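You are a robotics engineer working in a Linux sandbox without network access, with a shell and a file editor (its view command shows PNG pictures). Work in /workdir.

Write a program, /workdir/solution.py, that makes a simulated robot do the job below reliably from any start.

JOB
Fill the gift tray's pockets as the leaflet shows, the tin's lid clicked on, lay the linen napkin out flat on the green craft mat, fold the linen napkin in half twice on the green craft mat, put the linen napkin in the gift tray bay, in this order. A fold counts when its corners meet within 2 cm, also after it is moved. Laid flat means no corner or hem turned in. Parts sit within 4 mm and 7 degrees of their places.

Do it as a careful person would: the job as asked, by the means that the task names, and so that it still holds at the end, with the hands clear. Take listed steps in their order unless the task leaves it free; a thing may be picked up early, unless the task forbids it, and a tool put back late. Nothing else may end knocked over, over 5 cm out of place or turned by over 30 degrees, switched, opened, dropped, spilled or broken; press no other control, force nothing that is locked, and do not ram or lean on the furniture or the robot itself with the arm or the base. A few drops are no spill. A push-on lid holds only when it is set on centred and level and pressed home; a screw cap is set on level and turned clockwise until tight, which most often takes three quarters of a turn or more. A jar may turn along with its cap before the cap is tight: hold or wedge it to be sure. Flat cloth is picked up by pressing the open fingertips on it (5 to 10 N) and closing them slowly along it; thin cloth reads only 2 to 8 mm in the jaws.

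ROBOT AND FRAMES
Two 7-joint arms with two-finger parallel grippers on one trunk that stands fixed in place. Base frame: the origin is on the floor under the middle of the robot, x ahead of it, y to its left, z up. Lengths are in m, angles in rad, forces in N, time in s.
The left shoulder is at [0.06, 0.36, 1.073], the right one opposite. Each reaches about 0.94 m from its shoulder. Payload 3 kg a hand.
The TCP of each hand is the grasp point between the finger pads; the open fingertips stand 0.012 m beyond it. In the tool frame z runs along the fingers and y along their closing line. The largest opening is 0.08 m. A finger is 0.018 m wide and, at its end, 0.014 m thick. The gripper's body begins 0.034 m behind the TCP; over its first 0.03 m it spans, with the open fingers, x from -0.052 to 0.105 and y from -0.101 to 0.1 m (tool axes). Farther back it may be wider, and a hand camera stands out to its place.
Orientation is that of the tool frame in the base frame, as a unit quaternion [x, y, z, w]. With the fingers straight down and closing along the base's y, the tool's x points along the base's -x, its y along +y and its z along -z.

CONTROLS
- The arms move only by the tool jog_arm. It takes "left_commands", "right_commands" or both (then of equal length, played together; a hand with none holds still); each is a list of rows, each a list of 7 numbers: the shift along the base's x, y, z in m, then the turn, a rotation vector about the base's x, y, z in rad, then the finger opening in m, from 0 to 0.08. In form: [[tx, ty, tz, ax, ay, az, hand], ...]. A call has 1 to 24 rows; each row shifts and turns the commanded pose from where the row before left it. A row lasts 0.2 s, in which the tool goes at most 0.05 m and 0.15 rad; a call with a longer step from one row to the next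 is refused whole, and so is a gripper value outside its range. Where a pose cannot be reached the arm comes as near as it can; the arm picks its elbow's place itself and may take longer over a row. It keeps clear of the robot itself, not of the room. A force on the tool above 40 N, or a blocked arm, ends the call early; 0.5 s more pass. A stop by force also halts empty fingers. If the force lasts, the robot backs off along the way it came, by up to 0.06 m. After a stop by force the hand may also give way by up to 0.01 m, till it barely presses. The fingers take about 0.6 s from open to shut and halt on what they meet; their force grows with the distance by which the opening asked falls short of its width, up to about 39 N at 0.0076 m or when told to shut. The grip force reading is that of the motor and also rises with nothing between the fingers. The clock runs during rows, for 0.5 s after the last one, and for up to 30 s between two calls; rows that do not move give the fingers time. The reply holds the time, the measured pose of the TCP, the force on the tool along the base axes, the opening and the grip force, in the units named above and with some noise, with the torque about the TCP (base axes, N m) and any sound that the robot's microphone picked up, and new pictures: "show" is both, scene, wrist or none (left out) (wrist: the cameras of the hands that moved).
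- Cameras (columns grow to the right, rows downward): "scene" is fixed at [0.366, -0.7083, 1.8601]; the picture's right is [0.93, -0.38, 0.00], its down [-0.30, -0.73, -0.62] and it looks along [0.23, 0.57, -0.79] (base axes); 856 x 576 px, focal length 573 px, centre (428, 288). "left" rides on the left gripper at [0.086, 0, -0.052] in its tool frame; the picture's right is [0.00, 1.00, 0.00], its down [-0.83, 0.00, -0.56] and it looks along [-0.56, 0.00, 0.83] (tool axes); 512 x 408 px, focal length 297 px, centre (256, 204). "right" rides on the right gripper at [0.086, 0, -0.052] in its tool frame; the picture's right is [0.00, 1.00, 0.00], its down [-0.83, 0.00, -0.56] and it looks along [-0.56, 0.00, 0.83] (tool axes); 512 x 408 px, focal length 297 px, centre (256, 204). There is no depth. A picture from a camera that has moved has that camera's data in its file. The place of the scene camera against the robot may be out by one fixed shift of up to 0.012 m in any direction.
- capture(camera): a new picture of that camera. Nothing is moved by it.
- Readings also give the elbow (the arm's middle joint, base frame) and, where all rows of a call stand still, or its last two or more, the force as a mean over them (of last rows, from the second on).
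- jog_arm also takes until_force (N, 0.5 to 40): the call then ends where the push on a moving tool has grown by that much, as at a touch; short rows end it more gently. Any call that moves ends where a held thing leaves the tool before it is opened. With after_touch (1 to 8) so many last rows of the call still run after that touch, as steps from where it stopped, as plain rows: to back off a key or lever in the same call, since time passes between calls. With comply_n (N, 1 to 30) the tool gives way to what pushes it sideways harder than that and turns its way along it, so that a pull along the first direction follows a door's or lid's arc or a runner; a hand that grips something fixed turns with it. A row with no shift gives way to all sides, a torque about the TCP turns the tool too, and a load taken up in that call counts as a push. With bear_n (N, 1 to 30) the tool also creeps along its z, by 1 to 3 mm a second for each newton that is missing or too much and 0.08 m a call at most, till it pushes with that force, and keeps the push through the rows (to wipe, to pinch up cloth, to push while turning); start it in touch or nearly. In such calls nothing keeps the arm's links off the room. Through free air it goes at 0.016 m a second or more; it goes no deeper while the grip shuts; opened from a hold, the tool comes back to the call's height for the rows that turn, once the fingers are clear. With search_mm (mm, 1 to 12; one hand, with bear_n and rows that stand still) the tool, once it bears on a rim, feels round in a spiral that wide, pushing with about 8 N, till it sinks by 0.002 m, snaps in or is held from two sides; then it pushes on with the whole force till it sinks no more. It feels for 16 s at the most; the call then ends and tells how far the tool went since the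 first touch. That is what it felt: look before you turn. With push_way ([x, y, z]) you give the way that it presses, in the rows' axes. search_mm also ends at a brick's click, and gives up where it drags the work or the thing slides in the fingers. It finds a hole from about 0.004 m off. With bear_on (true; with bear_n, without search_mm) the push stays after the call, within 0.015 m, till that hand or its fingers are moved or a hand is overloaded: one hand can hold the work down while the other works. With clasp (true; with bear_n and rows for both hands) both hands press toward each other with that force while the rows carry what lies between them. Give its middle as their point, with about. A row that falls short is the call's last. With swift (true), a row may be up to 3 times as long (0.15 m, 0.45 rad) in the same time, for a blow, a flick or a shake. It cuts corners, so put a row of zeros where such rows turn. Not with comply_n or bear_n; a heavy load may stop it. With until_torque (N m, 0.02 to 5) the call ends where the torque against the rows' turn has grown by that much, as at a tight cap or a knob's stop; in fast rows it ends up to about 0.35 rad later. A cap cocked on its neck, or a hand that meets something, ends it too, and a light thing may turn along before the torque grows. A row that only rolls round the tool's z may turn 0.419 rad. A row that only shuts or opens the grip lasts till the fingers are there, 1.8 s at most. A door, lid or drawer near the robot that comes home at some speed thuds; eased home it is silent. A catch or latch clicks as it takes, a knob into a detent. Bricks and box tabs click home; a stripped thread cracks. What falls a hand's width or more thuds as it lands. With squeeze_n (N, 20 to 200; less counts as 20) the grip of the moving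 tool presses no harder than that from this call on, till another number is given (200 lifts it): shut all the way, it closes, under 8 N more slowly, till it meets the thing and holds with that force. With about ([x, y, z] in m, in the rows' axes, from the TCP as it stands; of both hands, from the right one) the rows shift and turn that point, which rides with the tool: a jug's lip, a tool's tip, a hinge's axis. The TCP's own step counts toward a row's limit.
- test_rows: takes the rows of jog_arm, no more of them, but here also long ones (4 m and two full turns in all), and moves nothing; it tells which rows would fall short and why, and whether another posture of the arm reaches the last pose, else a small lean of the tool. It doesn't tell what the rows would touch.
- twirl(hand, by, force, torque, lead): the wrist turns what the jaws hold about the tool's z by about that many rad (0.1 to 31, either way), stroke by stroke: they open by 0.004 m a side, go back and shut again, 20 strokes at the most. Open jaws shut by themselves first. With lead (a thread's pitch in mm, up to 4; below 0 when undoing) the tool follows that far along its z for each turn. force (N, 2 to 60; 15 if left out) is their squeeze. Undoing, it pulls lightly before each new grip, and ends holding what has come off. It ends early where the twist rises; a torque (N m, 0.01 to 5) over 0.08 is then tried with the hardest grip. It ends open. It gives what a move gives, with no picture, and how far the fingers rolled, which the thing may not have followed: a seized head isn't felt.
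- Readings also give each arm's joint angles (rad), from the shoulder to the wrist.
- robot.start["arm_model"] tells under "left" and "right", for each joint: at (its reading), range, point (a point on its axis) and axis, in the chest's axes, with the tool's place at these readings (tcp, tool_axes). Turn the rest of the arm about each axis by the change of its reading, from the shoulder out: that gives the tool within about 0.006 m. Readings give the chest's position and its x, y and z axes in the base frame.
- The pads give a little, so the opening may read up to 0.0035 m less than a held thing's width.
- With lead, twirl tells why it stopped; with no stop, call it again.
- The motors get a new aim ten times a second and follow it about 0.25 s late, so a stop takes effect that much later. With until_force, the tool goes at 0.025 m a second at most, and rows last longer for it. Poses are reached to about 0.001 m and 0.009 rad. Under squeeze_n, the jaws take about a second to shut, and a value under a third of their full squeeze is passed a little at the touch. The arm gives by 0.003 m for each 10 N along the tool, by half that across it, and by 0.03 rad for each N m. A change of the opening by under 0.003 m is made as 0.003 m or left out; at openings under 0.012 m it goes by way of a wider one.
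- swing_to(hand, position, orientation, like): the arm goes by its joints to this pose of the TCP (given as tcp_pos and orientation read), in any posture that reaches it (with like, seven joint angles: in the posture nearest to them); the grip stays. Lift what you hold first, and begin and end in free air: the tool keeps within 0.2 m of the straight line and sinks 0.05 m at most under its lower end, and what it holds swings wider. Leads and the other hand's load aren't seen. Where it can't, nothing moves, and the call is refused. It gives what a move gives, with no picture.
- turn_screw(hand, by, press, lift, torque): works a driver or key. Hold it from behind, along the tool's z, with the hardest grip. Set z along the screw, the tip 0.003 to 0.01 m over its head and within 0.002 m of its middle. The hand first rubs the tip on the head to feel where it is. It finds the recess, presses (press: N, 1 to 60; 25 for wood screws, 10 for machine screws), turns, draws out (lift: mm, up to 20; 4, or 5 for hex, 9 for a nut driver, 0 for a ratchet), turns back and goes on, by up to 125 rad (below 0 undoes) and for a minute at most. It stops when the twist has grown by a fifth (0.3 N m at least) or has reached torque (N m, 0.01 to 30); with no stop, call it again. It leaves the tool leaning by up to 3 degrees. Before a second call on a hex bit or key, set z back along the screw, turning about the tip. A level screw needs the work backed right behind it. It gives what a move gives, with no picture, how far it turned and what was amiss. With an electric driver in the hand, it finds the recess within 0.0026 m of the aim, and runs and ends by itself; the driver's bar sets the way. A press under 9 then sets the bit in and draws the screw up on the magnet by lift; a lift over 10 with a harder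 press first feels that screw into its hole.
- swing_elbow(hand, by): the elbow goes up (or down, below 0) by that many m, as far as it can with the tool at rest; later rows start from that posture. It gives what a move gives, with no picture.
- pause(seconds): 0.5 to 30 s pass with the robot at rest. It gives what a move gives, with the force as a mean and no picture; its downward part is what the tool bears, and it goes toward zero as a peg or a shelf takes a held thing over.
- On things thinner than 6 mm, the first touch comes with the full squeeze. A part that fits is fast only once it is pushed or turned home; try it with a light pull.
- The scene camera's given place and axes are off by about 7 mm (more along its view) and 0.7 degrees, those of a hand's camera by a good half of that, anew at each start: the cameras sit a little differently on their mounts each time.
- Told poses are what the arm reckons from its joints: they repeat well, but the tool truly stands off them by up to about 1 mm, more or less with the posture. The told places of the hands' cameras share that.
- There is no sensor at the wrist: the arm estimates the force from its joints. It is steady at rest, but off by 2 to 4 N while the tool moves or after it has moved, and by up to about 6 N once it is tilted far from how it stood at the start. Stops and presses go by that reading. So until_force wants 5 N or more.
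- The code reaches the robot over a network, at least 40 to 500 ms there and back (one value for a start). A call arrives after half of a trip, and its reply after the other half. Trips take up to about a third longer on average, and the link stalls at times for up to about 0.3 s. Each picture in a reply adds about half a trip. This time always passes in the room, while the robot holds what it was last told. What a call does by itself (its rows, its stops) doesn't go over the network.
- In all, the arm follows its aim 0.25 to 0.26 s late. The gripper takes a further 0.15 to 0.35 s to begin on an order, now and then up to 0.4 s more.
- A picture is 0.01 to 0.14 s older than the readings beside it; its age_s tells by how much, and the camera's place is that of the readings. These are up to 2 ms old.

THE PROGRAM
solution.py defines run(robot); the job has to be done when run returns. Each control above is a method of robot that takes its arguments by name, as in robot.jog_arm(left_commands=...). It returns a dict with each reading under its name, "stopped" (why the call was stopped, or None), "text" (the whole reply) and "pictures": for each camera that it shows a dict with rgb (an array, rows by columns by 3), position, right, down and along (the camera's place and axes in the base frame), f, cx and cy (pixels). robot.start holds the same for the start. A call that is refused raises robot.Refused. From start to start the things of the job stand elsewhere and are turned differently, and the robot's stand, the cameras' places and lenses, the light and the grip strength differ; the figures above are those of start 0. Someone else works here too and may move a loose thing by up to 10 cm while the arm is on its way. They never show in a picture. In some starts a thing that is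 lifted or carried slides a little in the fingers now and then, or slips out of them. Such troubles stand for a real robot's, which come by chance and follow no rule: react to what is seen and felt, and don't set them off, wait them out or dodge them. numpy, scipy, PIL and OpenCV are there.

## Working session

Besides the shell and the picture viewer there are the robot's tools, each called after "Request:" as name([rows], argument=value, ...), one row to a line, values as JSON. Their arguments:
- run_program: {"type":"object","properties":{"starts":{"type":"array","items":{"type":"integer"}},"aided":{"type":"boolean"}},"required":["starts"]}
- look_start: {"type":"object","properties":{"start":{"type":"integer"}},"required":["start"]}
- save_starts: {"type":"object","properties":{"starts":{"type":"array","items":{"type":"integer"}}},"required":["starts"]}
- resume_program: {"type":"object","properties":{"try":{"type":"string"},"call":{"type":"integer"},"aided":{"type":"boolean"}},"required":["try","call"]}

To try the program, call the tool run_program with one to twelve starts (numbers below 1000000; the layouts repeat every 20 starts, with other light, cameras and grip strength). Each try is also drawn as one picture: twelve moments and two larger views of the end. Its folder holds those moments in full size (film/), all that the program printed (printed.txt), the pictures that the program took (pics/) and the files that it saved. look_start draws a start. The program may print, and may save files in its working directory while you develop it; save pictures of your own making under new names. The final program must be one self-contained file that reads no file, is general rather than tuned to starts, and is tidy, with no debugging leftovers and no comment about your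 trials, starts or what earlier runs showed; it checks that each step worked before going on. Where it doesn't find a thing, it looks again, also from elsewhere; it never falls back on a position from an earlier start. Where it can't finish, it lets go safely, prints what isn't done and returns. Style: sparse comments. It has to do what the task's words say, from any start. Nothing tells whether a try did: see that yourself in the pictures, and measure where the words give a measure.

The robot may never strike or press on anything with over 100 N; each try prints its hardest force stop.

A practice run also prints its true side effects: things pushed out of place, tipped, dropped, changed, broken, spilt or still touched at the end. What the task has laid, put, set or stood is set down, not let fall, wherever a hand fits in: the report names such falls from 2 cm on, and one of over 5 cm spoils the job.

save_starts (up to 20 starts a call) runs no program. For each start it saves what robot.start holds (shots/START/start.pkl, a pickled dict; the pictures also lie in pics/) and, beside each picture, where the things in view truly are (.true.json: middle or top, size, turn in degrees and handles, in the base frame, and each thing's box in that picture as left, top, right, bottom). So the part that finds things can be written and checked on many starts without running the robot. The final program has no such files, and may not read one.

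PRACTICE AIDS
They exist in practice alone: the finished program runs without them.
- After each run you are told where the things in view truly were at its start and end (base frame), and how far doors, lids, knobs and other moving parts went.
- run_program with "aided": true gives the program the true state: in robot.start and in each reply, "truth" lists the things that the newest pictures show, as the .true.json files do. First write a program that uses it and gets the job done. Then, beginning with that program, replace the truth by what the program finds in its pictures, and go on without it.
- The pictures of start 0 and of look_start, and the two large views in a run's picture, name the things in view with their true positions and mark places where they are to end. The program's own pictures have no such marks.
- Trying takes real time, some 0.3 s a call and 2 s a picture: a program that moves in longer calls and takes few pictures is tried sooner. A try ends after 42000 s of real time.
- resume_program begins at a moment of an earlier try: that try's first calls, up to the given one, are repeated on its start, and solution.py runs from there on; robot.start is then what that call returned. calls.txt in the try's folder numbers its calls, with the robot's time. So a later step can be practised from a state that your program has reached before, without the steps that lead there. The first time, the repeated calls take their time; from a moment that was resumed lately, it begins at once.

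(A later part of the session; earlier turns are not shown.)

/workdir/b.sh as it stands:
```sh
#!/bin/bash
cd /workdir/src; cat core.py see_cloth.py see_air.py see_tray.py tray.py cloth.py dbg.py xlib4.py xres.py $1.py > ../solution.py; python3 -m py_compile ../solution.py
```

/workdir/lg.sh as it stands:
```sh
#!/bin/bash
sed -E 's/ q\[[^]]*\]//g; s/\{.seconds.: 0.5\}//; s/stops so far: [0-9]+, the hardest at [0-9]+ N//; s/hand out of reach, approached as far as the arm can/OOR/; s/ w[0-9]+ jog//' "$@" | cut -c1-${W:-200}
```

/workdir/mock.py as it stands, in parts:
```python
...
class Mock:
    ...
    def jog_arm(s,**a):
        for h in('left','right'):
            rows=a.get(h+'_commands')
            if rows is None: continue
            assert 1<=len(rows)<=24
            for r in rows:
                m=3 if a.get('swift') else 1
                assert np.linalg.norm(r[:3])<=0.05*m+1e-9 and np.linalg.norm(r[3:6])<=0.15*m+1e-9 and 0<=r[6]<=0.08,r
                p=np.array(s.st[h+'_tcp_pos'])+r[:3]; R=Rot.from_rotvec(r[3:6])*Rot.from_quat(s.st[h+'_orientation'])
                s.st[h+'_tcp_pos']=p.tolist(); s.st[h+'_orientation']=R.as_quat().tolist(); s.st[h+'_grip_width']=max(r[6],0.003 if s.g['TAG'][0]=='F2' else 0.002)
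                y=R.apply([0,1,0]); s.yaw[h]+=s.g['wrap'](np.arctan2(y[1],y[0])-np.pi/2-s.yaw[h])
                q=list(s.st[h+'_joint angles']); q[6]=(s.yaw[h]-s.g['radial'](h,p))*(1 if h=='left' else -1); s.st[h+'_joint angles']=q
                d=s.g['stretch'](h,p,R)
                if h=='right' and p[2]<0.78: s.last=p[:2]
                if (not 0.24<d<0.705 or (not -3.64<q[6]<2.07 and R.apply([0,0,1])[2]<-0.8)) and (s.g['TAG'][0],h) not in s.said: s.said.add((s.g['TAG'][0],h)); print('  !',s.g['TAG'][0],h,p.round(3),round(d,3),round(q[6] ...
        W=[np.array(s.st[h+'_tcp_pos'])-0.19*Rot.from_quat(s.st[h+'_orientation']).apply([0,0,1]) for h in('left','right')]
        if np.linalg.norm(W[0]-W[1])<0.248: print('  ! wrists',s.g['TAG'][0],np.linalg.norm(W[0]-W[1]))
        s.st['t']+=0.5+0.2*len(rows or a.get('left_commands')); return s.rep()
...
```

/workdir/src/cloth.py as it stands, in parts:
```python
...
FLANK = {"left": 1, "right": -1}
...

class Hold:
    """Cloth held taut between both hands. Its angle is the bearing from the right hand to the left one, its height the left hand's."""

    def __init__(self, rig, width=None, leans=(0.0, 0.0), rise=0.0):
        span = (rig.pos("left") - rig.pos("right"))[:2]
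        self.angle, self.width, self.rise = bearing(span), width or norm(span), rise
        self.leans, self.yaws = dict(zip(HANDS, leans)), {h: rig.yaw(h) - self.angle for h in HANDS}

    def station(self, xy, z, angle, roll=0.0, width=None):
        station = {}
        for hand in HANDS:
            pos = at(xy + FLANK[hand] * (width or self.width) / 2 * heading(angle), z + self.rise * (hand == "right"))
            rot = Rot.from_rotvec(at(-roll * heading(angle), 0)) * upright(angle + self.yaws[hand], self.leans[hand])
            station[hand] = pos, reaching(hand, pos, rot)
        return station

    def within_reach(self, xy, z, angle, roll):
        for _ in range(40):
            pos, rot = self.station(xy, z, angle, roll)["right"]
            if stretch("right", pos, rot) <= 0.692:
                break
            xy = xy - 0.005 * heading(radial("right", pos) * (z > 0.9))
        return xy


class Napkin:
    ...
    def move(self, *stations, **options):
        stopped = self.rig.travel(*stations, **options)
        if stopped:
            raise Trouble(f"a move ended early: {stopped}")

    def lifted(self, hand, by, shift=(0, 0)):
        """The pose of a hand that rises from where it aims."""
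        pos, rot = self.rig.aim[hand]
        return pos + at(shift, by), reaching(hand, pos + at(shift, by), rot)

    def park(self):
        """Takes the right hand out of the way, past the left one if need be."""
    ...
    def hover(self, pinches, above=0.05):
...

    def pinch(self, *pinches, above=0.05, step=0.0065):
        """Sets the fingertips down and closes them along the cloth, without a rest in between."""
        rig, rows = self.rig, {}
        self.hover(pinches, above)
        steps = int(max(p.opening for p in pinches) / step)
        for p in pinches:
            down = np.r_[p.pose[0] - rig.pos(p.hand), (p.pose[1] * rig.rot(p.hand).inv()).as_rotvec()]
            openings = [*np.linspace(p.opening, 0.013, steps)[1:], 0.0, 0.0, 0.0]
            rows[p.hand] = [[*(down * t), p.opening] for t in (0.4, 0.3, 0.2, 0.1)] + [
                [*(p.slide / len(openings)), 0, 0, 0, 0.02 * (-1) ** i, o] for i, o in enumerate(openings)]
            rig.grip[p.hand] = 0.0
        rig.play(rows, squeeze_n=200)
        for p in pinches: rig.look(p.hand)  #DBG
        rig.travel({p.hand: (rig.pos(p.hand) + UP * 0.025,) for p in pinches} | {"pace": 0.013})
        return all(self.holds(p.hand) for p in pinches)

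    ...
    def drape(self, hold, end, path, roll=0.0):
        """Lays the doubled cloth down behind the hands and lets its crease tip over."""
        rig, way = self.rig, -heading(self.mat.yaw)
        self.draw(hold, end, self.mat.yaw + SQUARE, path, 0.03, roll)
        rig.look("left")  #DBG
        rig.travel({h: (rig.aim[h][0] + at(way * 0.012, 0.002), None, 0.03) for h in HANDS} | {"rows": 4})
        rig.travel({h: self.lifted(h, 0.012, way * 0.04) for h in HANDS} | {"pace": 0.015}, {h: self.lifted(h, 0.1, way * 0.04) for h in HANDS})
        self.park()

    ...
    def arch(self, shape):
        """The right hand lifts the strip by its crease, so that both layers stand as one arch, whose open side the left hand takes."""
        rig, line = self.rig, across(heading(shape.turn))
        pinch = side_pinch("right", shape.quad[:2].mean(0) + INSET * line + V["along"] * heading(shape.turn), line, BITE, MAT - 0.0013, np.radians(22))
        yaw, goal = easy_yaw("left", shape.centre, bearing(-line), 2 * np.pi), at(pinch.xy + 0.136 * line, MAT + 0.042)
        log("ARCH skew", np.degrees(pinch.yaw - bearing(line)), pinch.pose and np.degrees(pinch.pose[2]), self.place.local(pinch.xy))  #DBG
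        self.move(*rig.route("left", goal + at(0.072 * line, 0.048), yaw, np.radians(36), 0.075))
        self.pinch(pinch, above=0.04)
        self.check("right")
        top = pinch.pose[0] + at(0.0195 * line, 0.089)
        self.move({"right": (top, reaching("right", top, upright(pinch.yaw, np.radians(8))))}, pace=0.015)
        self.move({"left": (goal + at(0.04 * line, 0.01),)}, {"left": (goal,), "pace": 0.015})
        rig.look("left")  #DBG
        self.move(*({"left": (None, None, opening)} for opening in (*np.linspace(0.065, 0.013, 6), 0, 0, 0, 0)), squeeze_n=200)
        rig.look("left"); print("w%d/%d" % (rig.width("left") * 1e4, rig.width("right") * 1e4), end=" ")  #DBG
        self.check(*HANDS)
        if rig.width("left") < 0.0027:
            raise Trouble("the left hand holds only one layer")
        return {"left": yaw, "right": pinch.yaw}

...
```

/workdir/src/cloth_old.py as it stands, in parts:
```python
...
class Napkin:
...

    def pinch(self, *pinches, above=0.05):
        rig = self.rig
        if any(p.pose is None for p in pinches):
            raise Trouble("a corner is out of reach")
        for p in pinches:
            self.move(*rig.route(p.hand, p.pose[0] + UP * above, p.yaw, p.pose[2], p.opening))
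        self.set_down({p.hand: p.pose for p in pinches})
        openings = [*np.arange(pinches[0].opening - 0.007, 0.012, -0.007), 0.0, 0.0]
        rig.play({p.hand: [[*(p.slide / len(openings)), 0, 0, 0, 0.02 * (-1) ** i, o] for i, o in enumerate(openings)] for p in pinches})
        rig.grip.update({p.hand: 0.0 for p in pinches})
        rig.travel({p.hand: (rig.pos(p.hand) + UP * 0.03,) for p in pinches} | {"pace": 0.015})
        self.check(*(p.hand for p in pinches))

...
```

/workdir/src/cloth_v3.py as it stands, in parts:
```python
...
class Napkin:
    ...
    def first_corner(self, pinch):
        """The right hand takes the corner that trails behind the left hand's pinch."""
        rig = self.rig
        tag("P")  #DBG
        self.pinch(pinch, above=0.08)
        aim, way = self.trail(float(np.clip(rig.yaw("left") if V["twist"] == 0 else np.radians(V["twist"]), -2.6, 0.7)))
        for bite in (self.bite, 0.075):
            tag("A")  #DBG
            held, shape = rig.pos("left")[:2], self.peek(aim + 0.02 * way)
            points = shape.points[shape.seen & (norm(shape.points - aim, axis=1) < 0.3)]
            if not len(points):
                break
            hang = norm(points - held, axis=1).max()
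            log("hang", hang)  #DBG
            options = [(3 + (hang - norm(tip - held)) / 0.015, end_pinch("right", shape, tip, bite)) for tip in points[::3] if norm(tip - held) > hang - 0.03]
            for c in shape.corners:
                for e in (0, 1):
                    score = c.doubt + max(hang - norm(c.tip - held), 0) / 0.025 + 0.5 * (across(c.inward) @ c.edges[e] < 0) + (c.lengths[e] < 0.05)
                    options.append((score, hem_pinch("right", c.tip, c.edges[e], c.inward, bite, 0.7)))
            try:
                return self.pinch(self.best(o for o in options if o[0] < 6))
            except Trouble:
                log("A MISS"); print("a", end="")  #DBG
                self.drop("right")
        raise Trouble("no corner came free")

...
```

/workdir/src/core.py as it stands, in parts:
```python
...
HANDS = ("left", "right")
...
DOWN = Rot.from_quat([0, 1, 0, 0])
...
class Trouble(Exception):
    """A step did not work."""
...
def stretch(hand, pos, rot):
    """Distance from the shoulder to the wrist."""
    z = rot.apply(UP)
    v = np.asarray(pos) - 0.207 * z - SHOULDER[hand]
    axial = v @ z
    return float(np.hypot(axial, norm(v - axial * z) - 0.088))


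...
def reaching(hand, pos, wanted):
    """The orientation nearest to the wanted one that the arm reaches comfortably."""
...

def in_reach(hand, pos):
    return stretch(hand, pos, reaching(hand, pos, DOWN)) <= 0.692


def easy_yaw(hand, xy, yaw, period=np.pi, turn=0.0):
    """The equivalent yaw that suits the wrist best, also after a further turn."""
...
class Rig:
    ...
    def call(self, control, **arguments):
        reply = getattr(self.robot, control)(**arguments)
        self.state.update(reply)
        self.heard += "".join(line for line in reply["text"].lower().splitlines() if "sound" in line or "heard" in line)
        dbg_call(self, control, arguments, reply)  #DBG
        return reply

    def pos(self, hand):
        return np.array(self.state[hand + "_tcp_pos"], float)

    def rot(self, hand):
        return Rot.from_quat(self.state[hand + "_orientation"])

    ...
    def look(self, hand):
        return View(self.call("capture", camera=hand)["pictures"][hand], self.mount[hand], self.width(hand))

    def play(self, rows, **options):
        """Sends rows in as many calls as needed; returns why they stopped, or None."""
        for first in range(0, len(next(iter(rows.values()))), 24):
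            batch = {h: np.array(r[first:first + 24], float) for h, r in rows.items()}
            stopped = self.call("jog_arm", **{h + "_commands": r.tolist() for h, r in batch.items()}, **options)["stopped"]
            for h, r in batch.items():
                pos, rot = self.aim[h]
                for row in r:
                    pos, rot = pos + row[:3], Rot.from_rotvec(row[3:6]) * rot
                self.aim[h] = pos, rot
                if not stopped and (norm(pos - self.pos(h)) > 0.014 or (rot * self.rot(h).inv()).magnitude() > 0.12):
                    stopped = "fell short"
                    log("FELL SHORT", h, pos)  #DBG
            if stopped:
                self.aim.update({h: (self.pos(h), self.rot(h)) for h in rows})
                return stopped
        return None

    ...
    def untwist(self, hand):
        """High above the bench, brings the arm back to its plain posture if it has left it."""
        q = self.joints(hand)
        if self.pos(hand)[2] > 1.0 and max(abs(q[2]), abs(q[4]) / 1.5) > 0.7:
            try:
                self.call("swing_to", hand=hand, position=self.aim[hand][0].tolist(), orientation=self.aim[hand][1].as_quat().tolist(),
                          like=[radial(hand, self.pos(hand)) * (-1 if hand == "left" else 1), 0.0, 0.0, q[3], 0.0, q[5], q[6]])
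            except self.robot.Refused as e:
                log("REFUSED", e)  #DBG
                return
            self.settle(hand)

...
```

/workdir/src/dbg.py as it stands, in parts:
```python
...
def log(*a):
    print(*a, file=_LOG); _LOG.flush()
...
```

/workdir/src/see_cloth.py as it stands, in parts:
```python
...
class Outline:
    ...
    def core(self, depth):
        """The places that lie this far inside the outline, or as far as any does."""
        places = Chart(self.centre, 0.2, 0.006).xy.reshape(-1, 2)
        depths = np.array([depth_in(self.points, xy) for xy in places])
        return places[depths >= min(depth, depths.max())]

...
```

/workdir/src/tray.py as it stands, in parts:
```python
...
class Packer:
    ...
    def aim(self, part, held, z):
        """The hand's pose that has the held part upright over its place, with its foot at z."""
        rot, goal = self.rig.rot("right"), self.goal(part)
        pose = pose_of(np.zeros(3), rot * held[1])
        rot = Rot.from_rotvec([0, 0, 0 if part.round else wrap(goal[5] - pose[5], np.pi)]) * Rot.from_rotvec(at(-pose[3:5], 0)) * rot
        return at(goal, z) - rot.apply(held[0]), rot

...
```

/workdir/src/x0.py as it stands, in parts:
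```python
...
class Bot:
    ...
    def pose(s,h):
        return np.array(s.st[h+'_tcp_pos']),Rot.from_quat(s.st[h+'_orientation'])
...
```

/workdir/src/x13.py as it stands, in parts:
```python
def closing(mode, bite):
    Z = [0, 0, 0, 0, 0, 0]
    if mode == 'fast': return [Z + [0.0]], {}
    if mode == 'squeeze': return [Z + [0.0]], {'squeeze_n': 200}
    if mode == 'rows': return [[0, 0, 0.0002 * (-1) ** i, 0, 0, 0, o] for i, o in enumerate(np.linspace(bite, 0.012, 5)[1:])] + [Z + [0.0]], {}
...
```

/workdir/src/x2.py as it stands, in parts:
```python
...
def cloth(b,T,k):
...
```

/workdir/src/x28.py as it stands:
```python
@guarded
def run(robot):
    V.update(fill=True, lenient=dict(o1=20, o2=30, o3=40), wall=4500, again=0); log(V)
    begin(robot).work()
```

```bash
cd /workdir; sed -i "s/print('  ! wrists',s.g\['TAG'\]\[0\],np.linalg.norm(W\[0\]-W\[1\]))/print('  ! wrists',s.g['TAG'][0],round(np.linalg.norm(W[0]-W[1]),3),np.round(s.st['left_tcp_pos'],3),np.round(s.st['right_tcp_pos'],3))/" mock.py; python3 mock.py 1 5 9 4 14 | tr '\n' ' '; echo; python3 mock.py 1 >/dev/null; awk '/^## F2/{p=1} /^## o2/{p=0} p' mockdir/log.txt | bash lg.sh | cut -c1-160
```

```text
start 1 filled | .b20=100 =100 o1:139+ w30/30   ! wrists F2 0.243 [0.408 0.187 0.884] [0.408 0.061 0.901]   ! F2 right [ 0.405 -0.146  0.941] 0.239 -0.6 o2:442+ C o3:442+ DONE@4  t 232 start 5 filled | .b20=100 =100 o1:139+ w30/30 o2:442+ C o3:442+ DONE@3  t 230 start 9 filled | .b20=100 =100 o1:139+ w30/30   ! F2 right [ 0.403 -0.228  0.97 ] 0.237 -0.48 o2:442+ C o3:442+ DONE@2  t 229 start 4 filled | .b20=100 =100 o1:139+ w30/30   ! wrists F2 0.243 [0.408 0.187 0.884] [0.408 0.061 0.901]   ! F2 right [ 0.405 -0.146  0.941] 0.239 -0.6 o2:442+ C o3:442+ DONE@2  t 231 start 14 filled | .b20=100 =100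 o1:139+ w30/30 o2:442+ C o3:442+ DONE@2  t 230 
## F2
ARCH skew 0.0 22.0 [0.1671 0.0202]
102 t162.1  L [0.5170452101309289, 0.25218857058201727, 0.8320000000000002] F[0.0, 0.0, 0.0] g0.075 0.0N
103 t165.2  R [0.5171091502284111, 0.04669330140854466, 0.7937484524087124] F[0.0, 0.0, 0.0] g0.051 0.1N
104 t166.1  R [0.5171091502284114, 0.04669330140854478, 0.7717484524087128] F[0.0, 0.0, 0.0] g0.051 0.1N
105 t169.2 {'squeeze_n': 200} R [0.5171091502284114, 0.04669330140854478, 0.7537484524087128] F[0.0, 0.0, 0.0] g0.003 0.1N
106 pic right [[0.4800000000000001, 0.11999999999999995, 1.4099999999999993], [0.5220092799950282, 0.0771605276141345, 1.1349999999999993], [0.435782630155418, 
106 t169.2 w2 cap {'camera': 'right'} L [0.5170452101309289, 0.25218857058201727, 0.8320000000000002] F[0.0, 0.0, 0.0] g0.075 0.0N R [0.5171091502284114, 0.0466
107 t170.1  R [0.5171091502284114, 0.04669330140854478, 0.7787484524087127] F[0.0, 0.0, 0.0] g0.003 0.1N
108 t171.6  R [0.5171030827805057, 0.06619330046459798, 0.8427484524087129] F[0.0, 0.0, 0.0] g0.003 0.1N
109 t173.1  L [0.5170676130155031, 0.1801885740673593, 0.7840000000000001] F[0.0, 0.0, 0.0] g0.075 0.0N
110 pic left [[0.4800000000000001, 0.11999999999999995, 1.4099999999999993], [0.5220092799950282, 0.0771605276141345, 1.1349999999999993], [0.435782630155418, 0
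110 t173.1 w2 cap {'camera': 'left'} L [0.5170676130155031, 0.1801885740673593, 0.7840000000000001] F[0.0, 0.0, 0.0] g0.075 0.0N R [0.5171030827805057, 0.066193
111 t175.6 {'squeeze_n': 200} L [0.5170676130155031, 0.1801885740673593, 0.7840000000000001] F[0.0, 0.0, 0.0] g0.003 0.0N
112 pic left [[0.4800000000000001, 0.11999999999999995, 1.4099999999999993], [0.5220092799950282, 0.0771605276141345, 1.1349999999999993], [0.435782630155418, 0
112 t175.6 w2 cap {'camera': 'left'} L [0.5170676130155031, 0.1801885740673593, 0.7840000000000001] F[0.0, 0.0, 0.0] g0.003 0.0N R [0.5171030827805057, 0.066193
113 t177.5  L [0.5170641530291751, 0.19130852617517688, 0.8459106817467309] F[0.0, 0.0, 0.0] g0.003 0.0N R [0.5171030827805057, 0.06619330046459798, 0.862748452
DRAW [[0.33, 0.1], [0.3, 0.1], [0.21, 0.1], [0.15, 0.1], [0.11, 0.1]]
114 t180.4  L [0.68, 0.18655761588354902, 0.929] F[0.0, 0.0, 0.0] g0.003 0.0N R [0.68, 0.061442384116451046, 0.9458377706619819] F[0.0, 0.0, 0.0] g0.003 0.1N
115 pic left [[0.4800000000000001, 0.11999999999999995, 1.4099999999999993], [0.5220092799950282, 0.0771605276141345, 1.1349999999999993], [0.435782630155418, 0
115 t180.4 w2 cap {'camera': 'left'} L [0.68, 0.18655761588354902, 0.929] F[0.0, 0.0, 0.0] g0.003 0.0N R [0.68, 0.061442384116451046, 0.9458377706619819] F[0.0,
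116 t183.1  L [0.4600000000000001, 0.18655761588354902, 0.782] F[0.0, 0.0, 0.0] g0.003 0.0N R [0.4600000000000001, 0.061442384116451046, 0.798837770661982] F[0.
117 pic left [[0.4800000000000001, 0.11999999999999995, 1.4099999999999993], [0.5220092799950282, 0.0771605276141345, 1.1349999999999993], [0.435782630155418, 0
117 t183.1 w2 cap {'camera': 'left'} L [0.4600000000000001, 0.18655761588354902, 0.782] F[0.0, 0.0, 0.0] g0.003 0.0N R [0.4600000000000001, 0.061442384116451046
118 t184.4  L [0.44800000000000006, 0.18655761588354902, 0.7839999999999998] F[0.0, 0.0, 0.0] g0.03 0.0N R [0.44800000000000006, 0.061442384116451046, 0.8008377
119 t185.9  L [0.40800000000000014, 0.18655761588354902, 0.8839999999999999] F[0.0, 0.0, 0.0] g0.03 0.0N R [0.40800000000000014, 0.061442384116451046, 0.9008377
120 t189.0  R [0.3999999999999997, -0.5, 1.02] F[0.0, 0.0, 0.0] g0.03 0.1N
```

```bash
cd /workdir; python3 - <<'EOF'
s=open('src/cloth.py').read()
s=s.replace('''class Hold:''','''def closing(opening, steps, slide=(0, 0)):
    """Rows that shut the fingers slowly; the slight rocking keeps the rows from waiting on the fingers."""
    openings = [*np.linspace(opening, 0.013, steps)[1:], 0.0, 0.0, 0.0]
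    return [[*np.divide(slide, len(openings)), 0, 0, 0, 0.02 * (-1) ** i, o] for i, o in enumerate(openings)]


class Hold:''')
old=s[s.index("    def pinch(self"):s.index("        for p in pinches: rig.look(p.hand)")]
new='''    def pinch(self, *pinches, above=0.05):
        """Sets the fingertips down and closes them along the cloth, without a rest in between."""
        rig, rows = self.rig, {}
        self.hover(pinches, above)
        for p in pinches:
            down = np.r_[p.pose[0] - rig.pos(p.hand), (p.pose[1] * rig.rot(p.hand).inv()).as_rotvec()]
            rows[p.hand] = [[*(down * t), p.opening] for t in (0.4, 0.3, 0.2, 0.1)] + closing(p.opening, int(p.opening / 0.0065), p.slide)
        rig.play(rows, squeeze_n=200)
'''
s=s.replace(old,new)
s=s.replace('''        self.move(*({"left": (None, None, opening)} for opening in (*np.linspace(0.065, 0.013, 6), 0, 0, 0, 0)), squeeze_n=200)
''','''        rig.play({"left": closing(0.075, 8)}, squeeze_n=200)
''')
s=s.replace('''{h: self.lifted(h, 0.1, way * 0.04) for h in HANDS})
        self.park()''','''
                   {h: self.lifted(h, 0.1, way * 0.04 + [0, FLANK[h] * 0.02]) for h in HANDS})
        self.park()''').replace('''| {"pace": 0.015}, \n''','''| {"pace": 0.015},\n''')
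open('src/cloth.py','w').write(s)
s=open('src/core.py').read()
s=s.replace('''                self.aim[h] = pos, rot
                if not stopped''','''                self.aim[h], self.grip[h] = (pos, rot), float(r[-1, 6])
                if not stopped''')
s=s.replace('''def in_reach(hand, pos):
    return stretch(hand, pos, reaching(hand, pos, DOWN)) <= 0.692


''','')
s=s.replace('''        reply = getattr(self.robot, control)(**arguments)
''','''        try:
            reply = getattr(self.robot, control)(**arguments)
        except self.robot.Refused as refusal:
            raise Trouble(f"{control} was refused: {refusal}") from refusal
''')
s=s.replace('''            except self.robot.Refused as e:
                log("REFUSED", e)  #DBG
                return''','''            except Trouble:
                log("REFUSED swing")  #DBG
                return''')
open('src/core.py','w').write(s)
EOF
grep -n "self.grip\|rig.grip" src/core.py src/cloth.py src/tray.py; sed -i 's/wall=4500/wall=4000/' src/x28.py; ./b.sh x28; python3 mock.py 3 1 13 | tr '\n' ' '
```

```text
src/core.py:170:        self.grip = {h: OPEN for h in HANDS}
src/core.py:219:                self.aim[h], self.grip[h] = (pos, rot), float(r[-1, 6])
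src/core.py:244:                    self.grip[h] = float(np.clip(grip, 0.0, OPEN))
src/core.py:250:                rows[h] += [np.r_[steps[h] / n, self.grip[h]]] * n
src/cloth.py:199:        return self.rig.grip[hand] < 0.01 and self.rig.width(hand) >= 0.0011
start 3 filled | .b20=100 =100 =100 =100 o1:139+ w30/30 o2:442+ C o3:442+ DONE@3  t 249 start 1 filled | .b20=100 =100 o1:139+ w30/30   ! F2 right [ 0.405 -0.175  0.944] 0.228 -0.63 o2:442+ C o3:442+ DONE@2  t 232 start 13 filled | .b20=100 =100 o1:139+ w30/30 o2:442+ C o3:442+ DONE@2  t 232 
```

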